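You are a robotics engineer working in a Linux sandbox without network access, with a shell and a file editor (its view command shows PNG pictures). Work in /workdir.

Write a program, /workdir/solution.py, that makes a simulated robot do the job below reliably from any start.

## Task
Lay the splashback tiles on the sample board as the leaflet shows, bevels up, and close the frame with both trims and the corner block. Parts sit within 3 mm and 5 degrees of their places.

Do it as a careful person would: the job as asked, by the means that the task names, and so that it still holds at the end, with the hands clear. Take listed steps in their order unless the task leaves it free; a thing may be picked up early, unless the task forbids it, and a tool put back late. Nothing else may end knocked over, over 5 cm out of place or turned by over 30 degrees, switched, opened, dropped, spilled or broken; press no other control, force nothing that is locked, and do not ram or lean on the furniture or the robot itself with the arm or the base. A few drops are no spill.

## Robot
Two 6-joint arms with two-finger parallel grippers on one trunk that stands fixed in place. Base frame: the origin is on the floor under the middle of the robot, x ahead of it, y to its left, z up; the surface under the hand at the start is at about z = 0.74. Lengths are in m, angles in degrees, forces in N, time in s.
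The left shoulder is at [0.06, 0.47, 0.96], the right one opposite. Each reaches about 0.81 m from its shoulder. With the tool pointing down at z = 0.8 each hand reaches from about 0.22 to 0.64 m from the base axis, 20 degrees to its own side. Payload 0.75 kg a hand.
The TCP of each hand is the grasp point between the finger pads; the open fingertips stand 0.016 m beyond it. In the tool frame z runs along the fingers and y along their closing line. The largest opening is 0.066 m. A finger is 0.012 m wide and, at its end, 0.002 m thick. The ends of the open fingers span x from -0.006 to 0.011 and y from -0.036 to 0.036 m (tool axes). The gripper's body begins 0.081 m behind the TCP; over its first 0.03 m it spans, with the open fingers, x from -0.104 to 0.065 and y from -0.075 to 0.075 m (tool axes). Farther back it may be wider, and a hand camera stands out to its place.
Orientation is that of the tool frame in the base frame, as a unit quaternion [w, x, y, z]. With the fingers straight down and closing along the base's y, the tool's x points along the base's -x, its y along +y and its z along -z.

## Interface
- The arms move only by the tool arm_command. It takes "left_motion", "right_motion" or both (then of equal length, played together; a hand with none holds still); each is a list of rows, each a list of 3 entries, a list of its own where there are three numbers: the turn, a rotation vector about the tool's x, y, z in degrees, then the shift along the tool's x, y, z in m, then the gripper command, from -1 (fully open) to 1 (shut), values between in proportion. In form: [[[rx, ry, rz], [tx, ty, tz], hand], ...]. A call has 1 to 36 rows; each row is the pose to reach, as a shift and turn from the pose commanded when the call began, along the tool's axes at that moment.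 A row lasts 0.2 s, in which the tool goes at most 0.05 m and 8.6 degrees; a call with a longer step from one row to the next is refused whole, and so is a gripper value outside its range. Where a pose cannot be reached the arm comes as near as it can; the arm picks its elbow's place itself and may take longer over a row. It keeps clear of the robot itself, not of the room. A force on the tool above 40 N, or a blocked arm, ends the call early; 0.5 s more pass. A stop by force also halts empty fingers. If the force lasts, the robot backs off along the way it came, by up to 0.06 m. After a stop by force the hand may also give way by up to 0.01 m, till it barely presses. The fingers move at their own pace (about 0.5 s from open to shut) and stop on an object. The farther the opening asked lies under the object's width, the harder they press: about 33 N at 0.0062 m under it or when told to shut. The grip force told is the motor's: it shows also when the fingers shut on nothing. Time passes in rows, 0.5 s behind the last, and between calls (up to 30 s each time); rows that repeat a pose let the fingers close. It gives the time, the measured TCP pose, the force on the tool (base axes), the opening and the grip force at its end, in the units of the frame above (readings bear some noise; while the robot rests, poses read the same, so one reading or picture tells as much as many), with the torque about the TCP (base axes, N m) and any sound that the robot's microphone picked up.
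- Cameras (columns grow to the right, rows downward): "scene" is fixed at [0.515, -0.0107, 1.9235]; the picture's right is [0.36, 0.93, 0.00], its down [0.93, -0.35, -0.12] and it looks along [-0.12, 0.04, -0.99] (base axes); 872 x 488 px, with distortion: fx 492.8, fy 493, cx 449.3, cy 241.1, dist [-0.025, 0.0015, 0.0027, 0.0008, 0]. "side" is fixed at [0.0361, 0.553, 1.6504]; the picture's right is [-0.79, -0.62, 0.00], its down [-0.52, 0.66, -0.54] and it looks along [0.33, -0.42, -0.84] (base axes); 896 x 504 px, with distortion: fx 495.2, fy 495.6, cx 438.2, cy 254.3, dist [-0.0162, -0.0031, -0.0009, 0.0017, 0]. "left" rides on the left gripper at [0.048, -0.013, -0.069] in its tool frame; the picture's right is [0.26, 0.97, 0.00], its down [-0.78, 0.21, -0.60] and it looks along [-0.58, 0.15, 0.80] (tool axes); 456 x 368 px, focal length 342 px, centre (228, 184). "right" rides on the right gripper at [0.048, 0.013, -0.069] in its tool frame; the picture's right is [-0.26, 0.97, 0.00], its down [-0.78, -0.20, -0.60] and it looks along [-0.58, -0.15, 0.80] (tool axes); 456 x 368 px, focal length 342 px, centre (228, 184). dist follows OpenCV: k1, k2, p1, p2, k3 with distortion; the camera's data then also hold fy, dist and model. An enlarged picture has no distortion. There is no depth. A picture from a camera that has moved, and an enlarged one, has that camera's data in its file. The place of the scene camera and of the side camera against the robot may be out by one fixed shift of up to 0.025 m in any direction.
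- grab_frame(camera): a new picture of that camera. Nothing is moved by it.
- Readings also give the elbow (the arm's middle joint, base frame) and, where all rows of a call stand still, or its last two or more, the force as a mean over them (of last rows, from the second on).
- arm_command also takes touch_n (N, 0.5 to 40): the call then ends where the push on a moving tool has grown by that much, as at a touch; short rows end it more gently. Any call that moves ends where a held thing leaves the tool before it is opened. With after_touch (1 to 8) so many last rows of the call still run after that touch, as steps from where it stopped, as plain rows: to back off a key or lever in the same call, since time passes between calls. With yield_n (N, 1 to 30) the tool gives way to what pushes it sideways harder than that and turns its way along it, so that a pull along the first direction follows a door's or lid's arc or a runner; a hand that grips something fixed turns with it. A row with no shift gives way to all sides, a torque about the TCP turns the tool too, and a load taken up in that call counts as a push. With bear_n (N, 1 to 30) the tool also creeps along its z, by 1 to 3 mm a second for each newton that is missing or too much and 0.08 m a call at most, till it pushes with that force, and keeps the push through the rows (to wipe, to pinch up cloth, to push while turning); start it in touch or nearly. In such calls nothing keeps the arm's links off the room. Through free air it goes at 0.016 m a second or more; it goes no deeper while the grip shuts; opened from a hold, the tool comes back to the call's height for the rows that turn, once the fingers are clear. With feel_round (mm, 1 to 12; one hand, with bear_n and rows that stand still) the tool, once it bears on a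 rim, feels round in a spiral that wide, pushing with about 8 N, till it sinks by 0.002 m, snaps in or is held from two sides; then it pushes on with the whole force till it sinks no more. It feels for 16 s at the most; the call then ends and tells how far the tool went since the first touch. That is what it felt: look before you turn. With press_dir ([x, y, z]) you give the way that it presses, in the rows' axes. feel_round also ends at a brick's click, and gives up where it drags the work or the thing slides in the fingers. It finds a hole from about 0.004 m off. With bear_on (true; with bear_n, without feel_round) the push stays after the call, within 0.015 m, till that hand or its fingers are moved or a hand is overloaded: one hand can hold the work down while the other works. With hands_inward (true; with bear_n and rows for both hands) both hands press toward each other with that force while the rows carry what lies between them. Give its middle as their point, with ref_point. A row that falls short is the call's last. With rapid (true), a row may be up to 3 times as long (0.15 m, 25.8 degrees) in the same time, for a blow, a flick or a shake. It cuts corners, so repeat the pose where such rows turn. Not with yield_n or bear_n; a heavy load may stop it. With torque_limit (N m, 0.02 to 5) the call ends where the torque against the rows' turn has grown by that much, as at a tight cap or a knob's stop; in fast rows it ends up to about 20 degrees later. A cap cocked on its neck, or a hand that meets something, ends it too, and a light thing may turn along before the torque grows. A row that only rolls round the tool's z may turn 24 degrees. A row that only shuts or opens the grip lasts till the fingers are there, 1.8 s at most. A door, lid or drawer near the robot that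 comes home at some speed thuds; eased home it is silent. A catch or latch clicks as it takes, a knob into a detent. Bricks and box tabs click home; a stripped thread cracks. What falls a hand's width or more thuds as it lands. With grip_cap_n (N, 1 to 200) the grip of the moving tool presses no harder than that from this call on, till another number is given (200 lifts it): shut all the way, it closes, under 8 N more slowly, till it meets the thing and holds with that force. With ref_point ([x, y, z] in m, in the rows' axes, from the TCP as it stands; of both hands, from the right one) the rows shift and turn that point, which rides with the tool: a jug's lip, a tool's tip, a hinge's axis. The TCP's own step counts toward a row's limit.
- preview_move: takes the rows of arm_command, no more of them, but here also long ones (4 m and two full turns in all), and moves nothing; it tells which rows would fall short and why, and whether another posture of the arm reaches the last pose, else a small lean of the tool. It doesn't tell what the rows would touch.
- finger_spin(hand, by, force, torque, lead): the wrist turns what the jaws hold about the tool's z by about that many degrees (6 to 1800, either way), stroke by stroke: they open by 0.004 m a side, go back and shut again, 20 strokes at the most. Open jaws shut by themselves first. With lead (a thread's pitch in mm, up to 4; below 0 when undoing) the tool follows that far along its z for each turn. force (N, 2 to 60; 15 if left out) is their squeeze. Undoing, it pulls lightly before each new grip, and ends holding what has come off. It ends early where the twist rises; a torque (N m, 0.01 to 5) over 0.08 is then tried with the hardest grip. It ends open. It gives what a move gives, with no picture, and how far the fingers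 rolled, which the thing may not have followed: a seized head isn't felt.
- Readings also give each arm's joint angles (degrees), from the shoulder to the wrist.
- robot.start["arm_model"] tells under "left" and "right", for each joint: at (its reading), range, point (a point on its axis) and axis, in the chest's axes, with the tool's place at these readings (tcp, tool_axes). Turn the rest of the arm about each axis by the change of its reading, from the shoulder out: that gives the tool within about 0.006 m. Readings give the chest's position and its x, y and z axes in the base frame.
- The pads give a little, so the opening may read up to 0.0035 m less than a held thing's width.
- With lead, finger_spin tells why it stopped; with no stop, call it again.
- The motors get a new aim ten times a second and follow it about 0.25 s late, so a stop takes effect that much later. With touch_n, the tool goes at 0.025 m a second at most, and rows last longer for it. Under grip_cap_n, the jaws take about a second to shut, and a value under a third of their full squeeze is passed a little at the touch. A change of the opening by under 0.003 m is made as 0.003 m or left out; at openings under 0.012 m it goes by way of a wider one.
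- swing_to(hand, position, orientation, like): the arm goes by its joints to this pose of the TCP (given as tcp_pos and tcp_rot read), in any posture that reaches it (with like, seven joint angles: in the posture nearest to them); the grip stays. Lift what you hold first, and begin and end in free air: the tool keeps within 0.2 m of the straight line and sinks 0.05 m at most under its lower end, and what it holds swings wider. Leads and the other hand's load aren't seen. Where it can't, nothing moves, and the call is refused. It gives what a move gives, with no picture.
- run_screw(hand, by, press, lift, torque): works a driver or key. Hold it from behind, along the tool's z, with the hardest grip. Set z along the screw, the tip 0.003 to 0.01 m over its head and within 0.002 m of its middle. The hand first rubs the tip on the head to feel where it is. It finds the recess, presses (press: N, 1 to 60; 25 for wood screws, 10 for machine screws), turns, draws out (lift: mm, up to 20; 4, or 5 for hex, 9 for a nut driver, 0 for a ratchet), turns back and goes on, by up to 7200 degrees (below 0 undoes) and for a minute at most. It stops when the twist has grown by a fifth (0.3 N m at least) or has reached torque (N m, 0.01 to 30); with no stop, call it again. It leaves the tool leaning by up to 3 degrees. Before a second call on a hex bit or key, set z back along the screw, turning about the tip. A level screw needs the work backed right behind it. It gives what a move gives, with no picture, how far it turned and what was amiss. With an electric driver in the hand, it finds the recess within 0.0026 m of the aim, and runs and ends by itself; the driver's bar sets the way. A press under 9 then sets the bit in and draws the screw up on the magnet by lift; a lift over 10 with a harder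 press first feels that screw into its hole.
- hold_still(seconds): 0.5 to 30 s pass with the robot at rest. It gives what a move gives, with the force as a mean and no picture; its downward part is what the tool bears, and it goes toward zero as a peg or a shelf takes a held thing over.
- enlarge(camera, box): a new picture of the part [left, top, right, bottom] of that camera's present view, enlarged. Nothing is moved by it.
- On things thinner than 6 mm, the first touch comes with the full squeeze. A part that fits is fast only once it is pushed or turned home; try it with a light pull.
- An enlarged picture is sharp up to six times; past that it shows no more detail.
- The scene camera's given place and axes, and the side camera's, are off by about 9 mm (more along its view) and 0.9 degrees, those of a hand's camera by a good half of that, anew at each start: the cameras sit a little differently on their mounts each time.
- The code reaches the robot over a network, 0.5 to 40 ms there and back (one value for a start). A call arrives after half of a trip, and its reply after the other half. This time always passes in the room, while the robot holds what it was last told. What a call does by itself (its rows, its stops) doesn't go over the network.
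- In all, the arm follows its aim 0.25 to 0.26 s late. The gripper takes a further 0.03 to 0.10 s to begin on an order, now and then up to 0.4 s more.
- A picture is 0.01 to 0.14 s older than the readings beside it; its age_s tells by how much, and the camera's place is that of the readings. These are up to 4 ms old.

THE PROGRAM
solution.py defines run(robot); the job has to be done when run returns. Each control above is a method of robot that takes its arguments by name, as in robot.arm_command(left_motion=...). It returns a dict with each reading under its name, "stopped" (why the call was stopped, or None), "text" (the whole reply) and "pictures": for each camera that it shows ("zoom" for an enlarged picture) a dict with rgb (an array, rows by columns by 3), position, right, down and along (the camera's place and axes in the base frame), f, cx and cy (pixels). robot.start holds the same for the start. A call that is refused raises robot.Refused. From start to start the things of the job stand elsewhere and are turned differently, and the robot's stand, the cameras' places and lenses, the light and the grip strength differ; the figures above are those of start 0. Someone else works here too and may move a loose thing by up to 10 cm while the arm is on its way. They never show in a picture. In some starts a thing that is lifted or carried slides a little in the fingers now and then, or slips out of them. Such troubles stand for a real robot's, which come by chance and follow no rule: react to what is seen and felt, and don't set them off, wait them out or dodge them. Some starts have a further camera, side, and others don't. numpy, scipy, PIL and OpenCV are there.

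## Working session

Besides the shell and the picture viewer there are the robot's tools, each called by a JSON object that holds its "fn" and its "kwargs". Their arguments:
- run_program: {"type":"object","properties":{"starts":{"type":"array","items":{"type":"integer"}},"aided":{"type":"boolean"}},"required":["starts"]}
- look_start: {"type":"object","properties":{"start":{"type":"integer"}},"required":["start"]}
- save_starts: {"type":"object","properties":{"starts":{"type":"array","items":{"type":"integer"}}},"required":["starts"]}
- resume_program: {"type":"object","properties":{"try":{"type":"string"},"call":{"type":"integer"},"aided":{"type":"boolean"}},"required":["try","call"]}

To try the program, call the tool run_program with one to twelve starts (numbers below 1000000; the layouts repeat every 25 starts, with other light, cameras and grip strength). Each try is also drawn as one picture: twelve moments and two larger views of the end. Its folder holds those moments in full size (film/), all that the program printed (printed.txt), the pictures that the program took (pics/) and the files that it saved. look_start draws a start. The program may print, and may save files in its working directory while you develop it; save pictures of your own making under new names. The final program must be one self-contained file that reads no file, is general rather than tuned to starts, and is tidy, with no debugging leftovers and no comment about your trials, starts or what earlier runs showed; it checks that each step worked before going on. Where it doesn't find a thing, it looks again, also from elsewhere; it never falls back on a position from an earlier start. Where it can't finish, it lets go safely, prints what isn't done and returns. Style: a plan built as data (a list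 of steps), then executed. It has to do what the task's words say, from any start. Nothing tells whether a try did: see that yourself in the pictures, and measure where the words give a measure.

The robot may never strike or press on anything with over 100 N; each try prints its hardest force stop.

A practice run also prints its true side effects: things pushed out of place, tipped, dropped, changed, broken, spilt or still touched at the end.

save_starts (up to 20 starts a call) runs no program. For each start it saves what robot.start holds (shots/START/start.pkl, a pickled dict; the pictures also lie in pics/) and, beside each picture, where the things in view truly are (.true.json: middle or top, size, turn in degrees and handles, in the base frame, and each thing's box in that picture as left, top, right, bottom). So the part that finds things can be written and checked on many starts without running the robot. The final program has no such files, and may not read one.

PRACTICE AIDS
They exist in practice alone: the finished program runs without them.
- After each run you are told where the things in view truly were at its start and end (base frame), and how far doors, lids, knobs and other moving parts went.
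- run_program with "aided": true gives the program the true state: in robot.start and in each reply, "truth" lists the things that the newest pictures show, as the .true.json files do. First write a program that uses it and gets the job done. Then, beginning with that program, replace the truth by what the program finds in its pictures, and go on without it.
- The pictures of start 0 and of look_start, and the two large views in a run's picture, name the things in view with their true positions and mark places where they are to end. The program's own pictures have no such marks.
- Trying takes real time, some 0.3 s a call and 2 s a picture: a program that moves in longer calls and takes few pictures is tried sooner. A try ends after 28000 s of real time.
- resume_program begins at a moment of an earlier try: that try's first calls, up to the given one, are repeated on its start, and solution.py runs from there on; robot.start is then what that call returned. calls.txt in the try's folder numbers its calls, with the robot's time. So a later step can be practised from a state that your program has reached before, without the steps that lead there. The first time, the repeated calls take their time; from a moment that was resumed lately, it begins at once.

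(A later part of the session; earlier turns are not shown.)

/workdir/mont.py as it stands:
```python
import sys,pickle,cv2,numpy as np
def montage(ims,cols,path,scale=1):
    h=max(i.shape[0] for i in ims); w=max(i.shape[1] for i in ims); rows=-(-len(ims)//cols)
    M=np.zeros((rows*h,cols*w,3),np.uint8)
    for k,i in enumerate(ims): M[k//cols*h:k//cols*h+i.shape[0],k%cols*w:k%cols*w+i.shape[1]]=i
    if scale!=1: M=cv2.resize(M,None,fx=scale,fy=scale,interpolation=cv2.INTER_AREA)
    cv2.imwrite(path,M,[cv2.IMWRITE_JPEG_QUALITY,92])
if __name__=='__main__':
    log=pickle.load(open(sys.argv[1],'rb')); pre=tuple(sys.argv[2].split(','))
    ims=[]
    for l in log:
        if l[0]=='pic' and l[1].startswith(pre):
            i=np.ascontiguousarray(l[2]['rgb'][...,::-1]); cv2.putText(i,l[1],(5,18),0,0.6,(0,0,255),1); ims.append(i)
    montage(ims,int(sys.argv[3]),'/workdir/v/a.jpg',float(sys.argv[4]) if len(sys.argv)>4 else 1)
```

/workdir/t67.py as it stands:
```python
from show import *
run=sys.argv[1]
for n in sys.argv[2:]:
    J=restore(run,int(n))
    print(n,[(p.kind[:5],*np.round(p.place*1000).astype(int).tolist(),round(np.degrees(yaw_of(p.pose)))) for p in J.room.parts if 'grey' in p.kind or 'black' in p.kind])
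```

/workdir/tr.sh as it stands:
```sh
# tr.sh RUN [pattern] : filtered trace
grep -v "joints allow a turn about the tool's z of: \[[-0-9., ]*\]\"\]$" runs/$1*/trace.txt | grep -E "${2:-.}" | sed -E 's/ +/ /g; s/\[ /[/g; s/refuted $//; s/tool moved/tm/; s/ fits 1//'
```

```bash
cd /workdir && cat src/j_job.py; cat t79.py; cat x_dev.py; cat mk.sh
```

```text
# ---------------------------------------------------------------- the plan

PITCH = 49.5 * MM
# (cost, height) at which to let go on the pins: low, unless the fingers would meet the tiles.
PIN_DROPS = [(0, 3.5 * MM), (1.3, 5 * MM), (2.6, 6.5 * MM), (4, 8 * MM)]


@dataclass(frozen=True)
class Slot:
    """A part's place in the board's frame."""
    kind: str
    x: float
    y: float
    yaw: float
    where: str

    def __str__(self):
        return f"the {self.kind} {self.where}"


@dataclass(frozen=True)
class Step:
    """An action of the job, with where a tile is aimed and how far sideways it may end, in mm from its slot.

    The aim lies a little toward the fixed trims, which leaves the loose trims room.
    """
    action: str
    slots: tuple = ()
    aim: tuple = (1.2, 0.7)
    leeway: tuple = (-0.4, 2.4)


def tile_row(number, *kinds):
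    """The slots of a row, from left to right; rows count from the far trim."""
    slots, left = [], 3 * PITCH - SPAN / 2
    for kind in kinds:
        length = PITCH if kind == "half tile" else 2 * PITCH
        slots.append(Slot(kind, (2.5 - number) * PITCH - DEPTH / 2, left - length / 2, 90 * DEG,
                          f"in row {number}, place {len(slots) + 1}"))
        left -= length
    return tuple(slots)


ROWS = (tile_row(1, "black tile", "black tile", "black tile"),
        tile_row(2, "half tile", "grey tile", "grey tile", "half tile"),
        tile_row(3, "black tile", "green tile", "black tile"),
        tile_row(4, "half tile", "grey tile", "grey tile", "half tile"))
FRAME = (Slot("corner block", NEAR_LINE, RIGHT_LINE, 0.0, "on the corner pin"),
         Slot("long trim", NEAR_LINE, -SPAN / 2, 90 * DEG, "on the near pins"),
         Slot("short trim", -DEPTH / 2, RIGHT_LINE, 0.0, "on the right pins"))
SLOTS = sum(ROWS, ()) + FRAME

# The pins leave no room to bring the last row's right half tile in last: it goes in early and a
# little aside, and the check of the row pushes it home, short of closing all the joints before it.
PLAN = [Step("prepare"),
        *(step for row in ROWS[:3] for step in (*(Step("lay", (slot,)) for slot in row), Step("check", row))),
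        Step("lay", ROWS[3][:1]),
        Step("lay", ROWS[3][3:], aim=(0.8, -4.0), leeway=(-6.0, -3.0)),
        Step("lay", ROWS[3][1:2]),
        Step("lay", ROWS[3][2:3]),
        Step("check", sum(ROWS, ()), aim=(0.8, 0.4)),
        *(Step("pin", (slot,)) for slot in FRAME),
        Step("check", SLOTS, aim=(0.8, 0.4))]


# ---------------------------------------------------------------- doing it

class Job:
    """Each action works from what the room is known to hold, so it can be begun again after trouble."""

    def __init__(self, robot):
        self.room = Room(robot)
        self.hands = Hands(robot, self.room)
        self.planner = self.hands.planner
        self.mishaps = (Trouble, robot.Refused, np.linalg.LinAlgError, cv2.error)
        self.begun = set()

    def place(self, slot, offset=(0, 0)):
        return self.room.board.pose @ flat(slot.x + offset[0], slot.y + offset[1], SLAB, slot.yaw)

    def misfit(self, part, pose):
        """How far each corner lies from where this pose would have it, in the board's axes."""
        pose = min((pose @ turned for turned in part.shape.turns), key=lambda p: -p[:3, 0] @ part.pose[:3, 0])
        return (apply(part.pose, part.shape.corners) - apply(pose, part.shape.corners)) @ self.room.board.pose[:3, :3]

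    def fills(self, part, slot, tolerance):
        misfit = self.misfit(part, self.place(slot))
        return part.kind == slot.kind and np.linalg.norm(misfit.mean(0)) < tolerance and np.abs(misfit).max() < 7 * MM

    def unfinished(self, slots):
        return [slot for slot in slots if not any(self.fills(part, slot, 3 * MM) for part in self.room.parts)]

    def survey(self, part=None):
        """Takes the arms out of the way and looks at the whole table, or at a part and, if it is there, the board."""
        for arm in self.hands.arms:
            self.hands.park(arm)
        if part is None:
            return self.room.survey()
        points = apply(part.pose, part.shape.corners)
        if self.room.support(part.place) > TABLE_Z:
            return self.room.survey(np.vstack([points, [self.place(slot)[:3, 3] for slot in SLOTS]]))
        return self.room.survey(np.vstack([points - 0.03, points + 0.03]))

    def settled(self, part, besides=None):
        return any(self.fills(part, slot, 6.5 * MM) for slot in self.begun - {besides})

    def aside(self, part):
        return self.room.rests(part) and self.room.support(part.place) == TABLE_Z

    def candidates(self, slot):
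        """The parts that are free to go into the slot; one that lies on the board or on another comes alone."""
        def free():
            return [part for part in self.room.parts if part.kind == slot.kind and not self.settled(part, slot)]

        if self.room.stale or not free():
            self.survey()
            if self.room.missing(*STOCK):
                self.hands.scout()
        if not free():
            raise Trouble(f"no {slot.kind} is seen")
        goal = self.place(slot)[:3, 3]
        parts = sorted(free(), key=lambda part: (self.aside(part), np.linalg.norm(part.place - goal)))
        return parts if self.aside(parts[0]) else parts[:1]

    def clearing(self, parts, barred=lambda place: False):
        """A carry that takes the first of these parts that can be taken to a free place at its side of the table."""
        for part in parts:
            spots = self.planner.table_spots(part, barred, near=(0.35, np.sign(part.place[1]) * 0.3))
            carry = self.planner.carry([part], spots)
            if carry:
                return carry
        return None

    def fetch(self, parts, spots):
        """Moves one of the parts on its way: carried, or else dragged; or takes away what may be in that way."""
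        def in_way(place):
            return abs(place[1]) < 0.15 or np.linalg.norm(place - parts[0].place) < 0.12

        others = sorted((part for part in self.room.parts if part not in parts and not self.settled(part)),
                        key=lambda part: np.linalg.norm(part.place - parts[0].place))
        move = (self.planner.carry(parts, spots)
                or self.clearing(part for part in others if not self.aside(part))
                or cheapest(filter(None, (self.planner.drag(part, spots) for part in parts)))
                or self.clearing((part for part in others if in_way(part.place)), in_way))
        if move is None:
            raise Trouble(f"no {parts[0].kind} can be reached")
        if isinstance(move, Carry):
            self.hands.carry(move)
        else:
            self.hands.inspect(move.arm, move.part, move.start[:3, :3])
            move = self.planner.drag(move.part, spots) or move
            self.hands.bear_on(move)
            move.part.pose = shifted(move.part.pose, move.shift)
        self.survey(move.part)

    def prepare(self, step):
        self.survey()
        for arm in self.hands.arms[::-1]:
            self.hands.calibrate(arm)

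    def lay(self, step):
        """Brings a tile near its slot and pushes it home; tells whether anything had to be moved."""
        (slot,), (right, left) = step.slots, step.leeway
        goal, nudges = self.place(slot, np.multiply(step.aim, MM)), 0
        for moves in range(20):
            tile, *_ = tiles = self.candidates(slot)
            misfit = self.misfit(tile, goal) / MM
            off, (xs, ys) = np.abs(misfit.mean(0)[:2]), (misfit[:, :2] + step.aim).T
            near = np.abs(misfit).max() < 4.5 and self.room.rests(tile)
            home = xs.min() > -0.4 and right < ys.min() and ys.max() < left
            if near and (home or nudges == 4):
                return moves > 0
            push = self.planner.push(tile, goal, 0.4 * MM * nudges) if off.min() < 15 and off.max() < 115 else None
            if push:
                self.hands.push(*push)
                self.survey(tile)
                nudges += near
            elif near:
                return moves > 0
            else:
                self.fetch(tiles, self.planner.staging(tile, goal))
        raise Trouble(f"{slot} does not go home")

    def press(self, part, along, draw=0.0):
        """Bears on a part near this place along it, and draws it so far that way; tells how high it stays."""
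        contacts = [(1 - share, share * along) for share in (0.85, 0.6, 0.3, 0)]
        stroke = self.planner.press(part, contacts, part.pose[:3, 0] * np.sign(along) * draw)
        if stroke is None:
            raise Trouble(f"the {part.kind} cannot be pressed")
        height = self.hands.bear_on(stroke)
        if height < -4 * MM:
            raise Trouble(f"the {part.kind} is not under the fingers")
        return height

    def pin(self, step):
        """Sets a trim or the block on its pins and presses it down, which tells whether it is seated."""
        slot, = step.slots
        for _ in range(10):
            part, = self.candidates(slot)
            if part.toppled:
                self.fetch([part], self.planner.tipped_spots(part))
                continue
            if np.abs(self.misfit(part, self.place(slot))).max() > 2.5 * MM:
                self.fetch([part], [Spot(cost, self.place(slot), drop) for cost, drop in PIN_DROPS])
                continue
            holes = part.shape.holes
            heights = [self.press(part, hole) for hole in holes]
            if np.ptp(heights) > 3 * MM:
                # One end rests on its neighbour, and drops when it is drawn off that.
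                self.press(part, holes[np.argmin(heights)], 4 * MM)
                heights = [self.press(part, hole) for hole in holes]
            if max(heights) < 2.2 * MM:
                return True
            part.pose = shifted(part.pose, UP * max(np.mean(heights), 3 * MM))
        raise Trouble(f"{slot} does not go down")

    def check(self, step):
        """Looks at the whole table from above, and puts right what is amiss in these slots."""
        for _ in range(3):
            self.survey()
            amiss = [self.lay(Step("lay", (slot,), step.aim)) for slot in step.slots if slot not in FRAME]
            amiss += [self.pin(Step("pin", (slot,))) for slot in self.unfinished(step.slots) if slot in FRAME]
            if not any(amiss):
                break

    def let_go(self):
        """Sets down whatever is still held, and takes the hands away."""
        self.room.stale = True
        for arm in self.hands.arms:
            for _ in range(3):
                try:
                    if arm.busy and arm.calibrated:
                        self.hands.withdraw(arm)
                    self.hands.park(arm)
                except self.mishaps as mishap:
                    print(f"While letting go: {mishap}.")

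    def do(self, step):
        """Does a step, beginning it again from a new look after trouble; tells whether that worked."""
        self.begun.update(step.slots)
        for arm in self.hands.arms:
            arm.troubles = []
        for attempt in range(9):
            try:
                if attempt == 4:
                    self.prepare(step)
                getattr(self, step.action)(step)
                return True
            except self.mishaps as mishap:
                print(f"Trouble: {mishap}.")
                for arm in self.hands.arms:
                    arm.troubles += [arm.aim] * arm.busy
                self.let_go()
        return False


def run(robot):
    job = Job(robot)
    for step in PLAN:
        if not job.do(step) and step.action != "check":
            break
    job.let_go()
    left = job.unfinished(SLOTS) if job.room.board else SLOTS
    print("Not done: " + "; ".join(map(str, left)) + "." if left else "All tiles are laid and the frame is closed.")
from devlib import *
import sys,time
rng=np.random.default_rng(0)
V=len(sys.argv)>1 and sys.argv[1]=='v'
S={}
def note(k,v=1): S[k]=S.get(k,0)+v
def follow(self,path,opening=None,free=True):
    path=np.array(path); note('calls'); note('rows',len(path))
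    over=np.maximum(JOINT_LOW-path,path-JOINT_HIGH).max(0)/DEG
    if over.max()>1.0: S.setdefault('over',[]).append((int(over.argmax()),round(over.max(),1)))
    if opening is not None: self.opening=opening; self.width=opening
    if J.room.leaflet is not None and len(path):
        G=lambda q:min(J.room.headroom(apply(self.tool_at(q),J.hands.outline(self))),body_gap(self,q,J.hands.outline(self))); h=min(G(q) for q in path); S['head']=min(S.get('head',999),round(h*1e3))
        bx=min(np.max([0.185-p[:,0],p[:,1]+0.54,-0.73-p[:,1],p[:,2]-0.15],0).min() for p in (apply(inverse(J.room.board.pose)@self.tool_at(q),J.hands.outline(self)) for q in path)); S['box']=min(S.get('box',999),round(bx*1e3))
        if False:
            import traceback
            k=int(np.argmin([np.max([0.185-p[:,0],p[:,1]+0.54,-0.73-p[:,1],p[:,2]-0.15],0).min() for p in (apply(inverse(J.room.board.pose)@self.tool_at(q),J.hands.outline(self)) for q in path)]))
            p=apply(inverse(J.room.board.pose)@self.tool_at(path[k]),J.hands.outline(self)); i=np.max([0.185-p[:,0],p[:,1]+0.54,-0.73-p[:,1],p[:,2]-0.15],0).argmin()
            print('   !! box',round(bx*1e3),self.side,[f.name for f in traceback.extract_stack()[-6:-1]],k,len(path),p[i].round(3),i,round(G(path[k])*1e3))
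        if h<2*MM and V:
            import traceback
            print('   !! head',round(h*1e3),self.side,[f.name for f in traceback.extract_stack()[-6:-1]],'load',self.load and self.load.kind,'from',self.tool[:3,3].round(3),'to',self.tool_at(path[-1])[:3,3].round(3),'ends',[round(1e3*G(q)) for q in (self.q,path[-1])])
    self.q=np.clip(path[-1],JOINT_LOW-DEG,JOINT_HIGH+0.6*DEG); self.aim=self.q
Arm.follow=follow; Arm.settle=lambda *a,**k:None
def fingers(self,o): self.opening=o; self.width=o+9*MM if self.load is None and o<self.width else o; note('calls')
Arm.set_fingers=fingers
def swing(self,q): self.q=self.aim=q; note('calls')
Arm.swing=swing
def look(self,arm,part=None,guesses=(),rough=False):
    note('looks')
    if part:
        part.pose=guesses[0][0].copy()
        c=arm.tool@arm.mount; l=apply(inverse(c),part.place); px=342*l[:2]/l[2]
        if part is not arm.load and (abs(px[0])>170 or abs(px[1])>150): S.setdefault('offview',[]).append((part.kind,px.round().tolist()))
    return True
Hands.look=look; Room.refine=lambda *a:None; Hands.picture=lambda *a:None
fit_mount=lambda shots,m:(m,1.0)
import devlib; devlib.fit_mount=fit_mount
class NoFit:
    def refutes(s,p): return False
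devlib.fit=lambda *a,**k:NoFit(); Hands.glance=lambda *a:(None,(None,None,None)); Arm.rock=lambda *a:None; Arm.nudge=lambda *a:None
def survey(self,points=None): self.stale=False; note('surveys' if points is None else 'views')
Room.survey=survey
_carry,_push,_bear,_put=Hands.carry,Hands.push,Hands.bear_on,Hands.put
def tiltof(R): return round(np.degrees(np.arccos(min(1,-R[2,2]))))
def carry(self,plan):
< truncated lines 313-321 >
...stroke.cost),1))
    if V: print('    push',stroke.arm.side,(stroke.shift[:2]*1e3).round(1),'cost %.1f'%stroke.cost,'tilt',tiltof(stroke.start),'lean %.2f flat %.2f'%(stroke.start[:3,2]@ahead,stroke.start[:3,0]@ahead))
def bear(self,stroke):
    r=_bear(self,stroke)
    if np.abs(stroke.shift[:2]).max()>0:
        note('drag'); p=min(J.room.parts,key=lambda t:t.shape.solids[0].depth(apply(inverse(t.pose),apply(stroke.start,TIP)))*-1)
        if V: print('  drag',p.kind,p.place[:2].round(3),stroke.shift.round(3),tiltof(stroke.start))
    return 0.0
Hands.carry,Hands.push,Hands.bear_on=carry,push,bear

def scatter(part,near,lo,hi,anywhere):
    R=J.room
    for _ in range(40):
        p=near+heading(rng.uniform(0,7))*rng.uniform(lo,hi); lv=R.support(p)
        pose=flat(p[0],p[1],lv,yaw_of(part.pose)+anywhere*rng.normal(0,0.6))
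        c=apply(pose,part.shape.corners)
        if (anywhere or lv==TABLE_Z) and c[:,0].min()>R.front-0.01 and min(np.hypot(*(p-s)[:2]) for s in SHOULDERS.values())<0.735 and all(R.support(k)==lv for k in c) and J.planner.gap(part,pose)>(0.5*MM if anywhere else 6*MM):
            part.pose=pose; return True
    return False
_inspect=Hands.inspect
def inspect(self,arm,part,rot):
    if rng.random()<0.04:
        loose=[p for p in J.room.parts if J.aside(p)]
        p=part if rng.random()<0.5 or not loose else loose[rng.integers(len(loose))]
        if J.aside(p) and scatter(p,p.place,0.04,0.1,False):
            note('moved')
            if V: print('   moved',p.kind,p.place[:2])
            if p is part: raise Trouble('sim moved')
    _inspect(self,arm,part,rot)
def put(self,arm,spots):
    if rng.random()<SLIP:
        part=arm.load; u=rng.random()
        if scatter(part,part.place*(1-u)+spots[0].pose[:3,3]*u,0,0.02,True):
            note('slips'); arm.load=None
            if V: print('   slip',part.kind,part.place[:2])
            raise Trouble('sim slip')
    _put(self,arm,spots)
Hands.inspect,Hands.put=inspect,put
import builtins
def print(*a,**k):
    if isinstance(a[0],str) and a[0].startswith(('Trouble','While')):
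        if 'sim ' not in a[0]: S.setdefault('troubles',[]).append(a[0][9:])
        if not V: return
    builtins.print(*a,**k)
devlib.print=print

def rerest(p):
    R=J.room; below=[t for t in R.things if t is not p and (t is R.board or t.place[2]<p.place[2]-1.5*MM)]
    p.pose=R.resting(p,below)
    if R.rests(p): p.pose=R.levelled(p.pose)
def survey(self,points=None):
    self.stale=False
    for p in sorted(self.parts,key=lambda p:p.place[2]):
        if not self.rests(p) and not J.settled(p): rerest(p)
Room.survey=survey
def look(self,arm,part=None,guesses=(),rough=False):
    if part: part.pose=(guesses[0][0] if part is arm.load or J.room.rests(part) else part.pose).copy()
    return True
Hands.look=look
def put(self,arm,spots):
    if rng.random()<0.13 and S.get('slips',0)<4:
        part=arm.load; old=part.pose
        for _ in range(6):
            u=rng.random(); p=old[:3,3]*(1-u)+spots[0].pose[:3,3]*u+np.r_[rng.normal(0,0.012,2),0]+0.06*np.sin(np.pi*u)*heading(arm.bearing(old[:3,3]))*rng.random()
            part.pose=flat(p[0],p[1],0.79,yaw_of(old)+u*wrap(yaw_of(spots[0].pose)-yaw_of(old),np.pi)+rng.normal(0,0.3)); rerest(part)
            if not J.room.rests(part) and part.pose[2,2]>0.9: break
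        if part.pose[2,2]>0.9 and apply(part.pose,part.shape.corners)[:,0].min()>J.room.front-0.01 and not any(clashes(part,o) for o in J.room.things if o is not part):
            note('slips'); note('askew',int(not J.room.rests(part))); arm.load=None
            if V: print('   slip',part.kind,part.place/MM,tiltof(-part.pose))
            raise Trouble('sim slip')
        part.pose=old
    _put(self,arm,spots)
Hands.put=put
for seed in [int(a) for a in sys.argv[1+V:]]:
    s=seed%25; rng=np.random.default_rng(seed); SLIP=0.15*(rng.random()<0.4)
    S.clear(); J=Job(Fake(s)); leaf,th=pickle.load(open(f'v/room{s}.pkl','rb')); th=[Thing(*t) for t in th]
    if s==16: th[-1].pose=flat(0.4,-0.55,TABLE_Z)
    sh=np.r_[rng.uniform(-22,22,2),0]*MM; snap=np.r_[np.round((th[0].place[:2]-(0.0145,0.0))/0.05)*0.05+(0.0145,-0.0015),0]-th[0].place*(1,1,0)
    for t in th: t.pose=shifted(t.pose,sh+snap)
    leaf=shifted(leaf,sh+snap)
    for a in J.hands.arms: a.errors[:6]=rng.normal(0,[0.8,0.4,0.4,1.8,1.8,1.8])*DEG; a.errors[6:9]=sh+np.r_[rng.normal(0,3,2),0]*MM
    R=J.room; R.leaflet,R.board,R.parts=leaf,th[0],th[1:]; R.clutter=[Prism(apply(R.board.pose@flat(0.265,-0.635,0,-8*DEG),np.c_[rectangle(0,0,0.09,0.135),np.zeros(4)])[:,:2],0,0.9,'neutral')]; R.front=min(apply(t.pose,t.shape.corners)[:,0].min() for t in th)
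    t0=time.time(); ok=all(J.do(st) for st in PLAN); J.let_go()
    for k in ('surveys','rows','box','looks','views'): S.pop(k,0)
    print(seed,'OK' if ok and not J.unfinished(SLOTS) else 'FAIL','t %.0f'%(time.time()-t0),str(S).replace("'","")[:330],flush=True)
    if not ok: pickle.dump((R.camera,R.leaflet,R.front,[(t.kind,t.pose,t.toppled) for t in R.things],[(a.mount,a.errors,a.doubt,a.edges,a.calibrated) for a in J.hands.arms],R.clutter),open(f'v/fail{seed}.pkl','wb'))
    if ok and J.unfinished(SLOTS):
        print('UNFIN',[(k,[ (J.misfit(p,J.place(sl)).mean(0)/MM).round(1) for p in R.parts if J.fills(p,sl,9*MM)]) for k,sl in enumerate(SLOTS)])
        pickle.dump((R.camera,R.leaflet,R.front,[(t.kind,t.pose,t.toppled) for t in R.things],[(a.mount,a.errors,a.doubt,a.edges,a.calibrated) for a in J.hands.arms],R.clutter),open(f'v/fail{seed}.pkl','wb'))


# ======== development logging (not part of the final program)
import pickle, time, traceback, builtins
_MAXCALLS, _MAXTROUBLES = 1800, 8
_T = open("trace.txt", "w"); _D = [0]; _PICS = []; _S = {"clock": 0.0, "truth": [], "n": 0}
np.set_printoptions(precision=1, suppress=True, linewidth=200)
def _log(*a):
    _T.write("%6.1f %4d " % (_S["clock"], _S["n"]) + "  " * _D[0] + " ".join(str(x) for x in a) + "\n"); _T.flush()
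def print(*a):
    builtins.print("[%.0f s, call %d]" % (_S["clock"], _S["n"]), *a); _log("PRINT", *a); _S["troubles"] = _S.get("troubles", 0) + 1
class _Robot:
    def __init__(s, r): s.r = r; s.start = r.start; s.Refused = r.Refused; _S["truth"] = r.start.get("truth", [])
    def __getattr__(s, name):
        def call(**k):
            _S["n"] += 1
            if _S["n"] > _MAXCALLS or _S.get("troubles", 0) > _MAXTROUBLES: raise KeyError("dev abort")
            r = getattr(s.r, name)(**k)
            _S["clock"] = r.get("clock", _S["clock"])
            if r.get("truth"): _S["truth"] = r["truth"]
            if name in ("arm_command", "swing_to"):
                odd = [l for l in r["text"].split("\n") if ":" not in l[:22] or l.startswith(("sound", "stopped", "note"))]
                odd = [l for l in odd if l.strip() and not l.startswith(("left_", "right_", "chest", "clock", "left joints allow", "right joints allow"))]
                if odd: _log("TEXT", odd)
            return r
        return call
def _board(pose):
    b = inverse(_J.room.board.pose) @ pose
    return "b(%.1f %.1f %.1f | %.1f %.1f %.1f)" % (*(b[:3, 3] / MM), *(Rotation.from_matrix(b[:3, :3]).as_euler("xyz") / DEG))
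def _slotmiss(part):
    best = min(((_J.misfit(part, _J.place(s)), s) for s in SLOTS if s.kind == part.kind), key=lambda p: np.abs(p[0]).max())
    return "slot%s max %.1f" % (best[0].mean(0) / MM, np.abs(best[0]).max() / MM) if np.abs(best[0]).max() < 0.12 else ""
def _wrap(cls, name, before=None, after=None):
    old = getattr(cls, name)
    def new(self, *a, **k):
        if before: _log(name.upper(), before(self, *a, **k))
        _D[0] += 1
        try: r = old(self, *a, **k)
        except Trouble as t:
            _log("!! trouble in", name, t); raise
        finally: _D[0] -= 1
        if after:
            t = after(self, r, *a, **k)
            if not (isinstance(t, str) and t == "-"): _log(name + ":", t)
        return r
    setattr(cls, name, new)
def _tilt(p): return "tilt %.0f" % np.degrees(np.arccos(min(1, -p[2, 2])))
def _miss(arm, pose): return "miss %s rot %s F %s" % ((apply(arm.tool, TIP) - apply(pose, TIP)) / MM, difference(arm.tool, pose)[3:] / DEG, np.array(arm.reply[arm.side + "_contact_force"]))
def _overlay(view, camera, things):
    im = np.ascontiguousarray(view.rgb[..., ::-1]).astype(np.uint8); raw = cv2.imencode(".jpg", im, [1, 93])[1]
    return raw, view.clear.copy() if view.clear.size < 2e5 else None
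_FITS = []
_fit = fit
def fit(views, camera, covariance, things, doubts, *a, **k):
    before = [(t.kind, t.pose.copy(), t.toppled) for t in things]
    f = _fit(views, camera, covariance, things, doubts, *a, **k)
    _FITS.append((views, camera, covariance, before, [(t.kind, t.pose.copy(), t.toppled) for t in things], f, things)); del _FITS[:-12]
    return f
def _keep(tag, entry):
    views, camera, covariance, before, after, f, things = entry
    for v in views[:12]:
        _PICS.append(dict(screens=[(t.kind, t.pose) for t in v.screens], extra=_S.get("extra"), tag=tag, n=_S["n"], jpg=cv2.imencode(".jpg", v.rgb[..., ::-1].astype(np.uint8), [1, 95])[1], clear=cv2.imencode(".png", v.clear)[1], f=v.f, centre=v.centre, given=v.given,
                          camera0=camera, covariance=covariance, camera=f.camera, before=before, after=after))
_look = Hands.look
def look(self, arm, part=None, guesses=(), rough=False):
    _FITS.clear(); tool = arm.tool; ok = "raised"; _S["extra"] = (arm.mount, arm.width, arm.side)
    try:
        ok = _look(self, arm, part, guesses, rough); return ok
    finally:
        if _FITS:
            e = max(_FITS, key=lambda e: e[5].matched[e[6][-1]].sum()); f, things = e[5], e[6]
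            _keep("look %s %s" % (arm.side, ok), e if ok is True else _FITS[0])
            d = difference(arm.tool, tool)
            _log("look#%d" % (len(_PICS) - 1), ok, "fits", len(_FITS), "share %.2f of %d" % (f.share(*things), sum(v.sum() for v in f.stations.values())), "tool moved", (apply(arm.tool, TIP) - apply(tool, TIP)) / MM, d[3:] / DEG,
                 *([part.kind, f.matched[things[-1]], f.stations[things[-1]], "vs guess", difference(part.pose, guesses[0][0]) / np.r_[[MM] * 3, [DEG] * 3], _board(part.pose), _slotmiss(part)] if part else []),
                 "refuted", [t.kind for t in things if f.refutes(t)] or "")
Hands.look = look
_wrap(Job, "do", lambda s, step: (step.action, [str(x) for x in step.slots][:1]))
_wrap(Job, "let_go", lambda s: "")
_wrap(Hands, "carry", lambda s, p: "%s %s %s cost %.1f %s off %.0f spots %d" % (p.arm.side, p.part.kind, p.part.place / MM, p.cost, _tilt(p.grip), apply(p.grip, TIP)[0] / MM, len(p.spots)))
_wrap(Hands, "take", lambda s, a, p, g: "", lambda s, r, a, p, g: "width %.1f %s" % (a.width / MM, _miss(a, p.pose @ g)))
_wrap(Hands, "put", lambda s, a, sp: "")
_wrap(Hands, "push", lambda s, st, ah, ex: "%s %s shift %s %s cost %.1f expect %s" % (st.arm.side, st.part.kind, st.shift / MM, _tilt(st.start), st.cost, _slotmiss(Thing(st.part.kind, ex))))
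_wrap(Hands, "bear_on", lambda s, st: "%s at %s shift %s %s" % (st.arm.side, st.start[:3, 3] / MM, st.shift / MM, _tilt(st.start)), lambda s, r, st: "height %.1f" % (r / MM))
_wrap(Hands, "calibrate", lambda s, a: a.side, lambda s, r, a: "errors %s %s" % (a.errors[:6] / DEG, a.errors[6:9] / MM))
_wrap(Hands, "park", None)
_wrap(Arm, "glide", None, lambda s, r, pose, *a, **k: _miss(s, pose))
_settle = Arm.settle
def settle(self, miss, tol, tries):
    n = _S["n"]; m = miss(self.tool); _settle(self, miss, tol, tries); _log("settle x%d" % (_S["n"] - n), m[:4] / MM, "->", miss(self.tool)[:4] / MM)
Arm.settle = settle
_wrap(Arm, "descend", None, lambda s, r, pose: _miss(s, pose))
_wrap(Hands, "thread", None, lambda s, r, a, pose, drop: "drop %.1f %s" % (drop / MM, r))
_wrap(Hands, "set_down", None, lambda s, r, a, pose: r)
_wrap(Arm, "set_fingers", None, lambda s, r, o: "asked %.1f width %.1f force %s" % (o / MM, s.width / MM, s.reply[s.side + "_gripper_force"]))
def _laid(s):
    out = []
    for k, slot in enumerate(SLOTS):
        for p in s.parts:
            m = _J.misfit(p, _J.place(slot)) / MM
            if p.kind == slot.kind and np.abs(m.mean(0)).max() < 20:
                out.append("%d:%.1f,%.1f" % (k, *m.mean(0)[:2]) + ("/%.1f" % (wrap(yaw_of(p.pose) - yaw_of(_J.place(slot)), p.shape.period) / DEG)))
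    return " ".join(out)
def _surveyed(s, r, *a):
    _FITS and _PICS.extend(dict(tag="survey", n=_S["n"], jpg=cv2.imencode(".jpg", v.rgb[..., ::-1].astype(np.uint8), [1, 95])[1], clear=cv2.imencode(".png", v.clear)[1], f=v.f, centre=v.centre, given=v.given,
                 camera0=s.camera, camera=s.camera, before=None, after=[(t.kind, t.pose.copy(), t.toppled) for t in s.things]) for v in r)
    pickle.dump((s.camera, s.leaflet, s.front, [(t.kind, t.pose, t.toppled) for t in s.things], [(a.mount, a.errors, a.doubt, a.edges, a.calibrated) for a in _J.hands.arms]), open("state%04d.pkl" % _S["n"], "wb"))
    return "pics to #%d; %d parts, missing %s; laid: %s" % (len(_PICS) - 1, len(s.parts), [k for k in STOCK if s.missing(k)], _laid(s)) + "".join(" %s:%s" % (p.kind.split()[0] + "-TOPPLED" * p.toppled, _board(p.pose).replace(" ", "_")) for p in s.parts if p.toppled or not s.rests(p))
_wrap(Room, "survey", None, _surveyed)
_find_hole = find_hole
def find_hole(v, camera, pose):
    r = _find_hole(v, camera, pose)
    _PICS.append(dict(tag="hole", n=_S["n"], jpg=cv2.imencode(".jpg", v.rgb[..., ::-1].astype(np.uint8), [1, 95])[1], clear=cv2.imencode(".png", v.clear)[1], f=v.f, centre=v.centre, given=v.given,
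                 camera0=camera, camera=camera, before=None, after=[(t.kind, t.pose.copy(), t.toppled) for t in _J.room.things]))
    _log("hole#%d" % (len(_PICS) - 1), None if r is None else r / MM); return r
_wrap(Room, "refine", None, lambda s, r, p: _slotmiss(p))
def _held(s): return (_slotmiss(Thing(s.load.kind, s.tool @ inverse(s.grip))) + " " + _board(s.tool @ inverse(s.grip)) + " F %s" % np.array(s.reply[s.side + "_contact_force"])) if s.load else ""
_wrap(Arm, "follow", None, lambda s, r, *a, **k: _held(s) if s.load and len(s.load.shape.holes) else "-")
_wrap(Arm, "rock", lambda s, f, sp: _held(s), lambda s, r, f, sp: _held(s))
_read = Arm.read
def read(self, reply): _read(self, reply); self.reply = reply
Arm.read = read
_wrap(Hands, "scout", lambda s: "", lambda s, r: [k for k in STOCK if s.room.missing(k)])
_Job = Job
def Job(robot):
    global _J
    _J = _Job(robot); return _J
_run = run
def run(robot):
    t0 = time.process_time()
    robot.start.setdefault("pictures", {})
    if "scene" not in robot.start["pictures"]: robot.start["pictures"].update(robot.grab_frame(camera="scene")["pictures"])
    try: _run(_Robot(robot))
    except Exception:
        builtins.print(traceback.format_exc()[-700:] if 'dev abort' not in traceback.format_exc() else 'dev abort')
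    finally:
        pickle.dump(_PICS, open("pics.pkl", "wb")); builtins.print("cpu %.0f s" % (time.process_time() - t0))
cd /workdir; cat src/*.py x_dev.py "$@" > solution.py; python3 -m py_compile solution.py
```

```bash
cd /workdir && cat t71.py; cat devlib.py | head -50; ls runs | tail -8; bash tr.sh 044 'survey:|PRINT' | cut -c1-260 | head -20
```

```text
# replay a survey from an earlier state, with the memory of the last full survey before it
from show import *
run,n0,n=sys.argv[1],int(sys.argv[2]),int(sys.argv[3]); L=load(run); J=restore(run,n0); R=J.room
ns=sorted({e['n'] for e in L if e['tag']=='survey' and e['n']<=n0})
for k in ns:
    T=TableMap([view_of(e) for e in L if e['tag']=='survey' and e['n']==k],R.camera,*WORK_AREA)
    if R.memory is None: R.memory=T.rgb
    else: R.memory[T.known]=T.rgb[T.known]
views=[view_of(e) for e in L if e['tag']=='survey' and e['n']==n]
R.photograph=lambda *a:views; R.survey()
print([(p.kind[:5],*np.round(p.place*1000).astype(int).tolist(),round(float(p.share),2)) for p in R.parts if 'grey' in p.kind or p.share<0.85],R.missing(*STOCK))
import glob,pickle,json,os
for _f in sorted(glob.glob('/workdir/src/*.py')): exec(compile(open(_f).read(),_f,'exec'))
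np.set_printoptions(precision=2,suppress=True,linewidth=170)
from mont import montage
def overlay(view,camera,things,reach=3,scale=1):
    im=np.ascontiguousarray(view.rgb[...,::-1]).astype(np.uint8)
    im[view.clear==0]=im[view.clear==0]//2+np.uint8([60,0,60])
    im=cv2.resize(im,None,fx=scale,fy=scale,interpolation=cv2.INTER_CUBIC)
    e=find_edges(view,camera,things,reach)
    if len(e.owner)==0: return im
    poses=np.array([t.pose for t in things]); P=np.einsum('nij,nj->ni',poses[e.owner,:3,:3],e.local)+poses[e.owner,:3,3]
    px=view.project(camera,P); miss=((px-e.pixel)*e.normal).sum(1)
    for p,m,w in zip(px,miss,e.weight):
        c=(0,255,0) if (w>0.15 and abs(m)<1.2) else (0,0,255)
        cv2.circle(im,tuple(np.int32(np.round(((p+0.5)*scale-0.5)*16)).tolist()),14,c,-1,cv2.LINE_AA,4)
    return im
def truth(s):
    th={}
    for f in glob.glob(f'/workdir/shots/{s%25}/pics/*.true.json'):
        for t in json.load(open(f))['things']: th[(t['name'],tuple(t['centre']))]=t
    return list(th.values())
class Fake:
    class Refused(Exception): pass
    def __init__(s,n): s.start=pickle.load(open(f'/workdir/shots/{n%25}/start.pkl','rb'))
def restore(run,n):
    f=glob.glob(f'/workdir/runs/{run}*/state{n:04d}.pkl')[0]; J=Job(Fake(int(f.split('start')[1].split('/')[0])))
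    R=J.room; R.camera,R.leaflet,R.front,th,arms=pickle.load(open(f,'rb')); th=[Thing(*t) for t in th]; R.board,R.parts=th[0],th[1:]; R.stale=False
    for a,s in zip(J.hands.arms,arms): a.mount,a.errors,a.doubt,a.edges,a.calibrated=s; a.busy=False
    return J
041_start200
041_start201
041_start202
041_start203
041_start204
042_start16
043_start16
044_start16
 105.1 14 survey: pics to #11; 16 parts, missing ['black tile']; laid: 
 225.0 62 survey: pics to #25; 16 parts, missing ['black tile']; laid: 7:12.7,-2.7/0.6
 247.4 73 survey: pics to #27; 16 parts, missing ['black tile']; laid: 
 271.2 85 survey: pics to #29; 17 parts, missing []; laid: 0:-13.8,-3.2/1.4 0:-1.0,-0.5/0.8 black:b(-26.3_-50.4_21.4_|_-0.5_-1.8_90.8)
 305.7 101 survey: pics to #33; 17 parts, missing []; laid: 0:-13.7,-2.8/1.4 0:-1.2,-0.4/0.8 black:b(-26.4_-50.3_22.1_|_-0.4_-1.7_90.8)
 327.2 108 PRINT Trouble: the left arm was stopped: stopped in row 6 (left hand): the held thing left the tool; the commanded pose is now the measured one.
 334.1 124 survey: pics to #47; 17 parts, missing []; laid: 0:-13.8,-2.9/1.5 0:-1.2,-2.8/1.5 black:b(-26.4_-52.7_22.1_|_1.2_-3.7_91.5)
 377.5 143 survey: pics to #52; 17 parts, missing []; laid: 0:-13.8,-2.6/1.4 0:-1.1,-0.4/0.8 black:b(-26.3_-50.3_21.6_|_-0.4_-1.8_90.8)
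 412.6 161 survey: pics to #56; 17 parts, missing []; laid: 0:-13.8,-2.7/1.4 0:-0.9,-0.3/0.8 black:b(-26.1_-50.2_21.1_|_0.6_-1.7_90.8)
 444.4 176 survey: pics to #60; 17 parts, missing []; laid: 0:-13.8,-2.7/1.4 0:-0.9,-0.3/0.8 black:b(-26.1_-50.2_21.1_|_0.6_-1.7_90.8)
 444.4 176 PRINT Trouble: no black tile can be reached.
 444.4 188 survey: pics to #72; 17 parts, missing []; laid: 0:-13.8,-3.0/1.4 0:-1.2,-2.9/1.3 black:b(-26.5_-52.8_22.1_|_-0.6_-3.1_91.3)
 444.4 188 PRINT Trouble: no black tile can be reached.
 444.4 200 survey: pics to #84; 17 parts, missing []; laid: 0:-13.8,-3.0/1.4 0:-1.4,-2.8/1.5 black:b(-26.7_-52.7_22.5_|_-1.1_-3.4_91.5)
 444.4 200 PRINT Trouble: no black tile can be reached.
 444.4 212 survey: pics to #96; 17 parts, missing []; laid: 0:-13.8,-2.8/1.5 0:-1.4,-2.9/1.5 black:b(-26.7_-52.8_22.5_|_-1.1_-3.4_91.5)
 566.3 252 PRINT Trouble: no black tile can be reached.
 582.0 268 survey: pics to #122; 17 parts, missing []; laid: 0:-13.8,-2.7/1.5 0:-1.3,-2.9/1.4 black:b(-26.6_-52.8_22.3_|_-1.3_-3.1_91.4)
 582.0 268 PRINT Trouble: no black tile can be reached.
 582.0 280 survey: pics to #134; 17 parts, missing []; laid: 0:-13.8,-2.9/1.5 0:-3.1,-3.6/3.5 black:b(-28.4_-53.5_22.1_|_1.4_0.2_93.5)
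```

```bash
cd /workdir && cat t58.py; cat t72.py; cat t68.py; cat t78.py
```

```text
# regression on cached surveys: first survey from scratch, and recheck of later full surveys
from show import *
import sys,time
mode=sys.argv[1]; seen=set()
for c in sorted(glob.glob('v/sv_*.pkl'),reverse=True)[int(sys.argv[2])::int(sys.argv[3])]:
    run=c[5:-4]; s=int(run.split('start')[1])
    if len(sys.argv)>4 and not any(a in run for a in sys.argv[4:]): continue
    S=pickle.load(open(c,'rb'))
    if not S: continue
    for n in sorted(S)[:1] if mode=='first' else sorted(S)[1:]:
        es=S[n]; views=[view_of(e) for e in es]; old=[Thing(*t) for t in es[0]['after']]
        if mode=='first':
            if s in seen: continue
            seen.add(s); R=Room(Fake(s)); R.camera=es[0]['given'].copy()
            for v in views: v.clear[:]=1
            R.photograph=lambda *a:views; R.survey()
            T=R.board.pose@inverse(old[0].pose)
        else:
            R=restore(run,n).room; R.recheck(views); T=np.eye(4)
            if R.missing(*STOCK): R.search(views,R.camera)
        out=[]
        for p in R.parts:
            d,o=min(((np.linalg.norm((T@o.pose)[:3,3]-p.place),o) for o in old if o.kind==p.kind),key=lambda x:x[0],default=(9,None))
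            a=o and abs(wrap(yaw_of(T@o.pose)-yaw_of(p.pose),p.shape.period))/DEG
            if d>0.6*MM or a>(4 if p.kind=='corner block' else 0.8) or p.toppled or not R.rests(p): out.append('%s d %.1f a %.1f %s%s'%(p.kind,d/MM,a or 0,'TOPPLED'*p.toppled,'' if R.rests(p) else 'ASKEW'))
        f=fit(views,R.camera,KNOWN,R.things,{},(2,)); low=[(p.kind,round(float(f.share(p)),2)) for p in R.parts if f.share(p)<0.75 or not f.confirms(p)]
        miss=[k for k in STOCK if R.missing(k)]
        print(run,n,'ok' if not(out or low or miss) else (out,'low',low,'missing',miss),flush=True)
# forget parts of a cached full survey, and seek them again without memory
from show import *
import time
rng=np.random.default_rng(int(sys.argv[1])); N=bad=0; t0=time.time()
for c in sorted(glob.glob('v/sv_03*.pkl'),reverse=True)[int(sys.argv[1])::2]:
    run=c[5:-4]; S=pickle.load(open(c,'rb'))
    if run=='036_start188' or len(S)<3 or time.time()-t0>520: continue
    for n in rng.choice(sorted(S),3,replace=False):
        views=[view_of(e) for e in S[n]]; R=restore(run,n).room
        if R.missing(*STOCK): continue
        R.memory=TableMap(views,R.camera,*WORK_AREA).rgb; R.photograph=lambda *a:views
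        loose=[p for p in R.parts if R.support(p.place)==TABLE_Z] or R.parts
        out=[p for p in dict.fromkeys([loose[k] for k in rng.choice(len(loose),2)]+[R.parts[rng.integers(17)]])]
        for p in out: R.parts.remove(p); R.lost+=[p]*int(R.support(p.place)>TABLE_Z)
        R.survey()
        for p in out:
            N+=1; d=min((np.linalg.norm(q.place-p.place) for q in R.parts if q.kind==p.kind),default=9)
            if d>1.5*MM: bad+=1; print(run,n,p.kind,(p.place*1000).round(),'d %.1f'%(d/MM),'missing',R.missing(p.kind),[(q.kind,(q.place*1000).round().tolist(),round(float(q.share),2)) for q in R.parts if q.share<0.82],flush=True)
print(N,'forgotten',bad,'not found again')
from show import *
run,n=sys.argv[1],int(sys.argv[2]); L=load(run); J=restore(run,n); R=J.room
views=[view_of(e) for e in L if e['tag']=='survey' and e['n']==n]
ims=[]
for a in sys.argv[3:]:
    P=np.r_[np.array(a.split(','),float)/1000,0.745]
    v=max(views,key=lambda v:-np.linalg.norm(v.project(R.camera,P)-np.array(v.clear.shape[::-1])/2)); c=v.project(R.camera,P).astype(int)
    x0,y0=np.clip(c-(170,130),0,np.array(v.clear.shape[::-1])-(340,260))
    ims.append(wire(v,R.camera,[p for p in R.parts if np.linalg.norm(p.place-P)<0.15],2,(x0,y0,x0+340,y0+260)))
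cv2.imwrite('v/a.jpg',np.hstack(ims))
for p in R.parts:
    f=fit(views,R.camera,KNOWN,R.things,{},(2,))
    break
from devlib import *
import sys,time
J=restore(sys.argv[1],int(sys.argv[2])); R,P=J.room,J.planner
for p in R.parts:
    if p.place[1]<-0.25: print(p.kind,p.place/MM,yaw_of(p.pose)/DEG,R.rests(p), apply(p.pose,p.shape.corners)[:,2]/MM-740 if not R.rests(p) else '')
t=[p for p in R.parts if not R.rests(p)][0]
print('takes',len(P.holds(t,[Spot(0,t.pose)],True)))
spots=P.staging(t,J.place(SLOTS[0])); print('puts',len(P.holds(t,spots)), 'gap',P.gap(t,t.pose)/MM)
t0=time.time(); print('drag',P.drag(t,spots),time.time()-t0)
for a in range(0,360,30):
    print(a,[round(P.sweep(t,t.pose,shifted(t.pose,heading(a*DEG)*L))/MM,1) for L in (0.025,0.05,0.08)],[len(P.holds(t,[Spot(0,shifted(t.pose,heading(a*DEG)*L))],True)) for L in (0.025,0.05,0.08)])
for p in R.parts:
    if p.place[1]<-0.25: print(p.kind,p.place/MM,len(P.holds(p,[Spot(0,p.pose)],True)))
```

```bash
cd /workdir && bash tr.sh 044 '.' | awk '$2>=440' | grep -v -E 'glide|settle|set_fingers' | cut -c1-230 | head -70
```

```text
 873.0 440 look#192 True share 0.99 of 114 tm [0.3 -0.2 0. ] [0.1 -0. -0.1] 
 876.6 443 look#193 True share 0.95 of 106 tm [-0.3 -0. 0. ] [-0. 0.1 0. ] 
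 881.3 446 look#194 True share 0.98 of 84 tm [-0.1 -0.2 0.1] [-0. -0. 0.] 
 888.5 449 look#195 True share 0.96 of 608 tm [0.5 0.4 0.3] [-0. -0. 0.1] 
 892.5 452 look#196 True share 0.94 of 356 tm [-0.4 0. -0. ] [-0. 0. 0.] 
 896.9 455 look#197 True share 0.97 of 174 tm [-0. 0.1 0.1] [0.1 -0. -0.1] 
 902.4 458 look#198 True share 0.94 of 779 tm [0.3 -0.1 -0.5] [0. 0. 0.] 
 905.8 461 look#199 True share 0.95 of 455 tm [-0.4 -0.1 0.4] [0. 0. -0.] 
 910.0 464 look#200 True share 1.00 of 217 tm [0.5 0. -0.3] [-0.1 -0. -0. ] 
 919.7 469 look#201 True share 0.95 of 574 tm [0.1 0.4 -0. ] [-0. 0. 0.] 
 923.6 472 look#202 True share 0.86 of 768 tm [-0.2 -0.5 0.3] [0.1 -0. -0. ] 
 926.1 475 look#203 True share 0.84 of 302 tm [0.1 0.3 -0.1] [0. 0. 0.] 
 931.7 478 look#204 True share 0.81 of 478 tm [0.1 -0.1 -0.1] [-0. -0. -0.] 
 935.4 481 look#205 True share 0.92 of 392 tm [-0.2 0.1 0.2] [0.1 0.1 0. ] 
 939.3 484 look#206 True share 0.96 of 206 tm [0. -0.1 -0.1] [-0. -0. 0.] 
 945.7 487 look#207 True share 0.93 of 235 tm [-0. -0.2 0. ] [-0.1 -0.1 -0.1] 
 945.7 488 scout: []
 952.2 490 look#208 False fits 8 share 0.53 of 114 tm [-0. 0.2 -0. ] [0. 0. 0.] black tile [31. 0.] [58. 26.] vs guess [0. 0. 0. 0. 0. 0.] b(-370.8 301.4 5.7 | -0.1 -6.6 92.3) 
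 952.2 490 PRINT Trouble: the black tile is not where it should be.
 952.2 490 LET_GO 
```

```bash
cd /workdir && bash tr.sh 041_start16 '.' | awk '$2>=44 && $2<=75' | cut -c1-200 | head -30; sed -n 50,58p runs/041_start16/calls.txt | cut -c1-150; bash tr.sh 044 '.' | head -8 | cut -c1-200; python3 t67.py 044 14 | cut -c1-900
```

```text
 78.7 45 look#21 True share 0.86 of 410 tm [-1.1 0.3 0.5] [-0.1 -0. 0.1] 
 78.7 45 calibrate: errors [-1. 0.2 -0.1 3.7 -0.8 1. ] [-0.9 -5.2 -1.2]
 78.7 45 DO ('lay', ['the black tile in row 1, place 1'])
 78.7 45 CARRY right black tile [346.4 -510.7 740. ] cost 2.6 tilt 35 off 0 spots 77
 91.7 49 look#22 True share 1.00 of 109 tm [1.7 -0.3 -0.1] [-0.2 0. 0.1] black tile [58. 26.] [58. 26.] vs guess [-0.3 -0.2 -0. 0. 0. 0.1] b(-273.3 -508.8 -0.0 | 0.0 -0.0 3.1) 
 91.7 49 TAKE 
 92.8 51 look#23 True share 0.99 of 95 tm [-0. 0. 0.2] [-0. -0. -0.] black tile [58. 20.] [58. 21.] vs guess [0.1 -0.1 -0. 0. 0. -0. ] b(-273.2 -508.8 -0.0 | 0.0 -0.0 3.1) 
 92.8 51 settle x0 [-0.6 -0.3] -> [-0.6 -0.3]
 94.4 52 glide: miss [-0.6 0.4 0.4] rot [-0.1 0.1 -0.1] F [-6. 0.3 2.6]
 94.4 52 descend: miss [-0.6 0.4 0.4] rot [-0.1 0.1 -0.1] F [-6. 0.3 2.6]
 95.5 53 set_fingers: asked 40.1 width 48.2 force 21.8
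 95.5 53 take: width 48.2 miss [-0.2 0.3 0.1] rot [-0. -0. -0.] F [-5.8 0.5 4.4]
 95.5 53 PUT 
 99.4 54 TEXT ['stopped in row 14 (right hand): the held thing left the tool; the commanded pose is now the measured one']
 99.4 54 !! trouble in follow the right arm was stopped: stopped in row 14 (right hand): the held thing left the tool; the commanded pose is now the measured one
 99.4 54 !! trouble in put the right arm was stopped: stopped in row 14 (right hand): the held thing left the tool; the commanded pose is now the measured one
 99.4 54 !! trouble in carry the right arm was stopped: stopped in row 14 (right hand): the held thing left the tool; the commanded pose is now the measured one
 99.4 54 PRINT Trouble: the right arm was stopped: stopped in row 14 (right hand): the held thing left the tool; the commanded pose is now the measured one.
 99.4 54 LET_GO 
 100.3 55 glide: miss [-1.1 -0.1 -0.6] rot [-0. 0.5 0. ] F [-0.3 -1.1 -4.4]
 107.5 70 survey: pics to #35; 17 parts, missing []; laid: black:b(-141.8_-429.1_3.5_|_-14.1_0.6_147.7)
 107.5 70 CARRY right long trim [335.4 -86.2 740. ] cost 0.1 tilt 0 off 0 spots 49
 121.2 72 look#36 True share 0.94 of 260 tm [-0.6 -1.2 -0.5] [-0.2 -0. 0. ] long trim [138. 11.] [138. 11.] vs guess [0.2 -0.5 -0. -0. 0. 0. ] b(-282.6 -84.4 -0.0 | -0.0 -0.0 96.0) slot[-75.6 64.5 -11
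 121.2 72 TAKE 
 122.8 74 look#37 True share 0.97 of 153 tm [-0.5 -0.3 0.3] [0. 0. -0.] long trim [104. 11.] [108. 11.] vs guess [-0.2 0.1 -0. -0. 0. -0. ] b(-282.8 -84.3 -0.0 | -0.0 -0.0 96.0) slot[-75.8 64.6 -11.6]
 122.8 74 settle x0 [-0.6 -0.9] -> [-0.6 -0.9]
 124.3 75 glide: miss [-0.1 -0. 0.4] rot [0. -0.1 -0.2] F [0.3 0.7 1.3]
 124.3 75 descend: miss [-0.1 -0. 0.4] rot [0. -0.1 -0.2] F [0.3 0.7 1.3]
50 92.8 s arm_command
51 92.8 s grab_frame
52 94.4 s arm_command
53 95.5 s arm_command
54 99.4 s arm_command
55 100.3 s arm_command
56 101.0 s swing_to
57 106.8 s arm_command
58 107.5 s swing_to
 0.0 0 DO ('prepare', [])
 105.1 14 survey: pics to #11; 16 parts, missing ['black tile']; laid: 
 105.1 14 CALIBRATE right
 130.8 16 set_fingers: asked 33.0 width 33.1 force 0.1
 132.0 18 set_fingers: asked 66.0 width 66.0 force 0.0
 132.0 20 look#12 True share 0.97 of 438 tm [7.2 -0.4 -0.3] [-2.1 -1.7 -0.2] 
 136.5 22 look#13 True share 0.96 of 660 tm [-1.2 1.3 -0.8] [-0.6 0.3 -0. ] 
 140.3 24 look#14 True share 0.97 of 112 tm [0.3 -1.2 -0.1] [-0.1 -0. -0.1] 
14 [('grey ', 561, 106, 740, 79), ('black', 716, 275, 740, 50), ('grey ', 524, 247, 740, 96), ('black', 439, 364, 740, 87), ('black', 670, 142, 740, 39), ('black', 450, 113, 740, 93), ('grey ', 445, 249, 740, 90), ('grey ', 358, 156, 740, 64)]
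```

```bash
cd /workdir && python3 t68.py 044 14 472,-431 346,-510 && cat runs/044_start16/printed.txt | head -20; head -62 runs/044_start16/calls.txt | tail -12
```

```text
[327 s, call 108] Trouble: the left arm was stopped: stopped in row 6 (left hand): the held thing left the tool; the commanded pose is now the measured one.
[444 s, call 176] Trouble: no black tile can be reached.
[444 s, call 188] Trouble: no black tile can be reached.
[444 s, call 200] Trouble: no black tile can be reached.
[566 s, call 252] Trouble: no black tile can be reached.
[582 s, call 268] Trouble: no black tile can be reached.
[582 s, call 280] Trouble: no black tile can be reached.
[850 s, call 422] Trouble: the black tile is not where it should be.
[952 s, call 490] Trouble: the black tile is not where it should be.
dev abort
cpu 246 s
51 92.8 s grab_frame
52 94.4 s arm_command
53 95.5 s arm_command
54 101.5 s arm_command
55 101.5 s grab_frame
56 102.2 s swing_to
57 105.1 s swing_to
58 105.1 s enlarge
59 105.1 s enlarge
60 105.2 s enlarge
61 105.2 s enlarge
62 105.2 s enlarge
```

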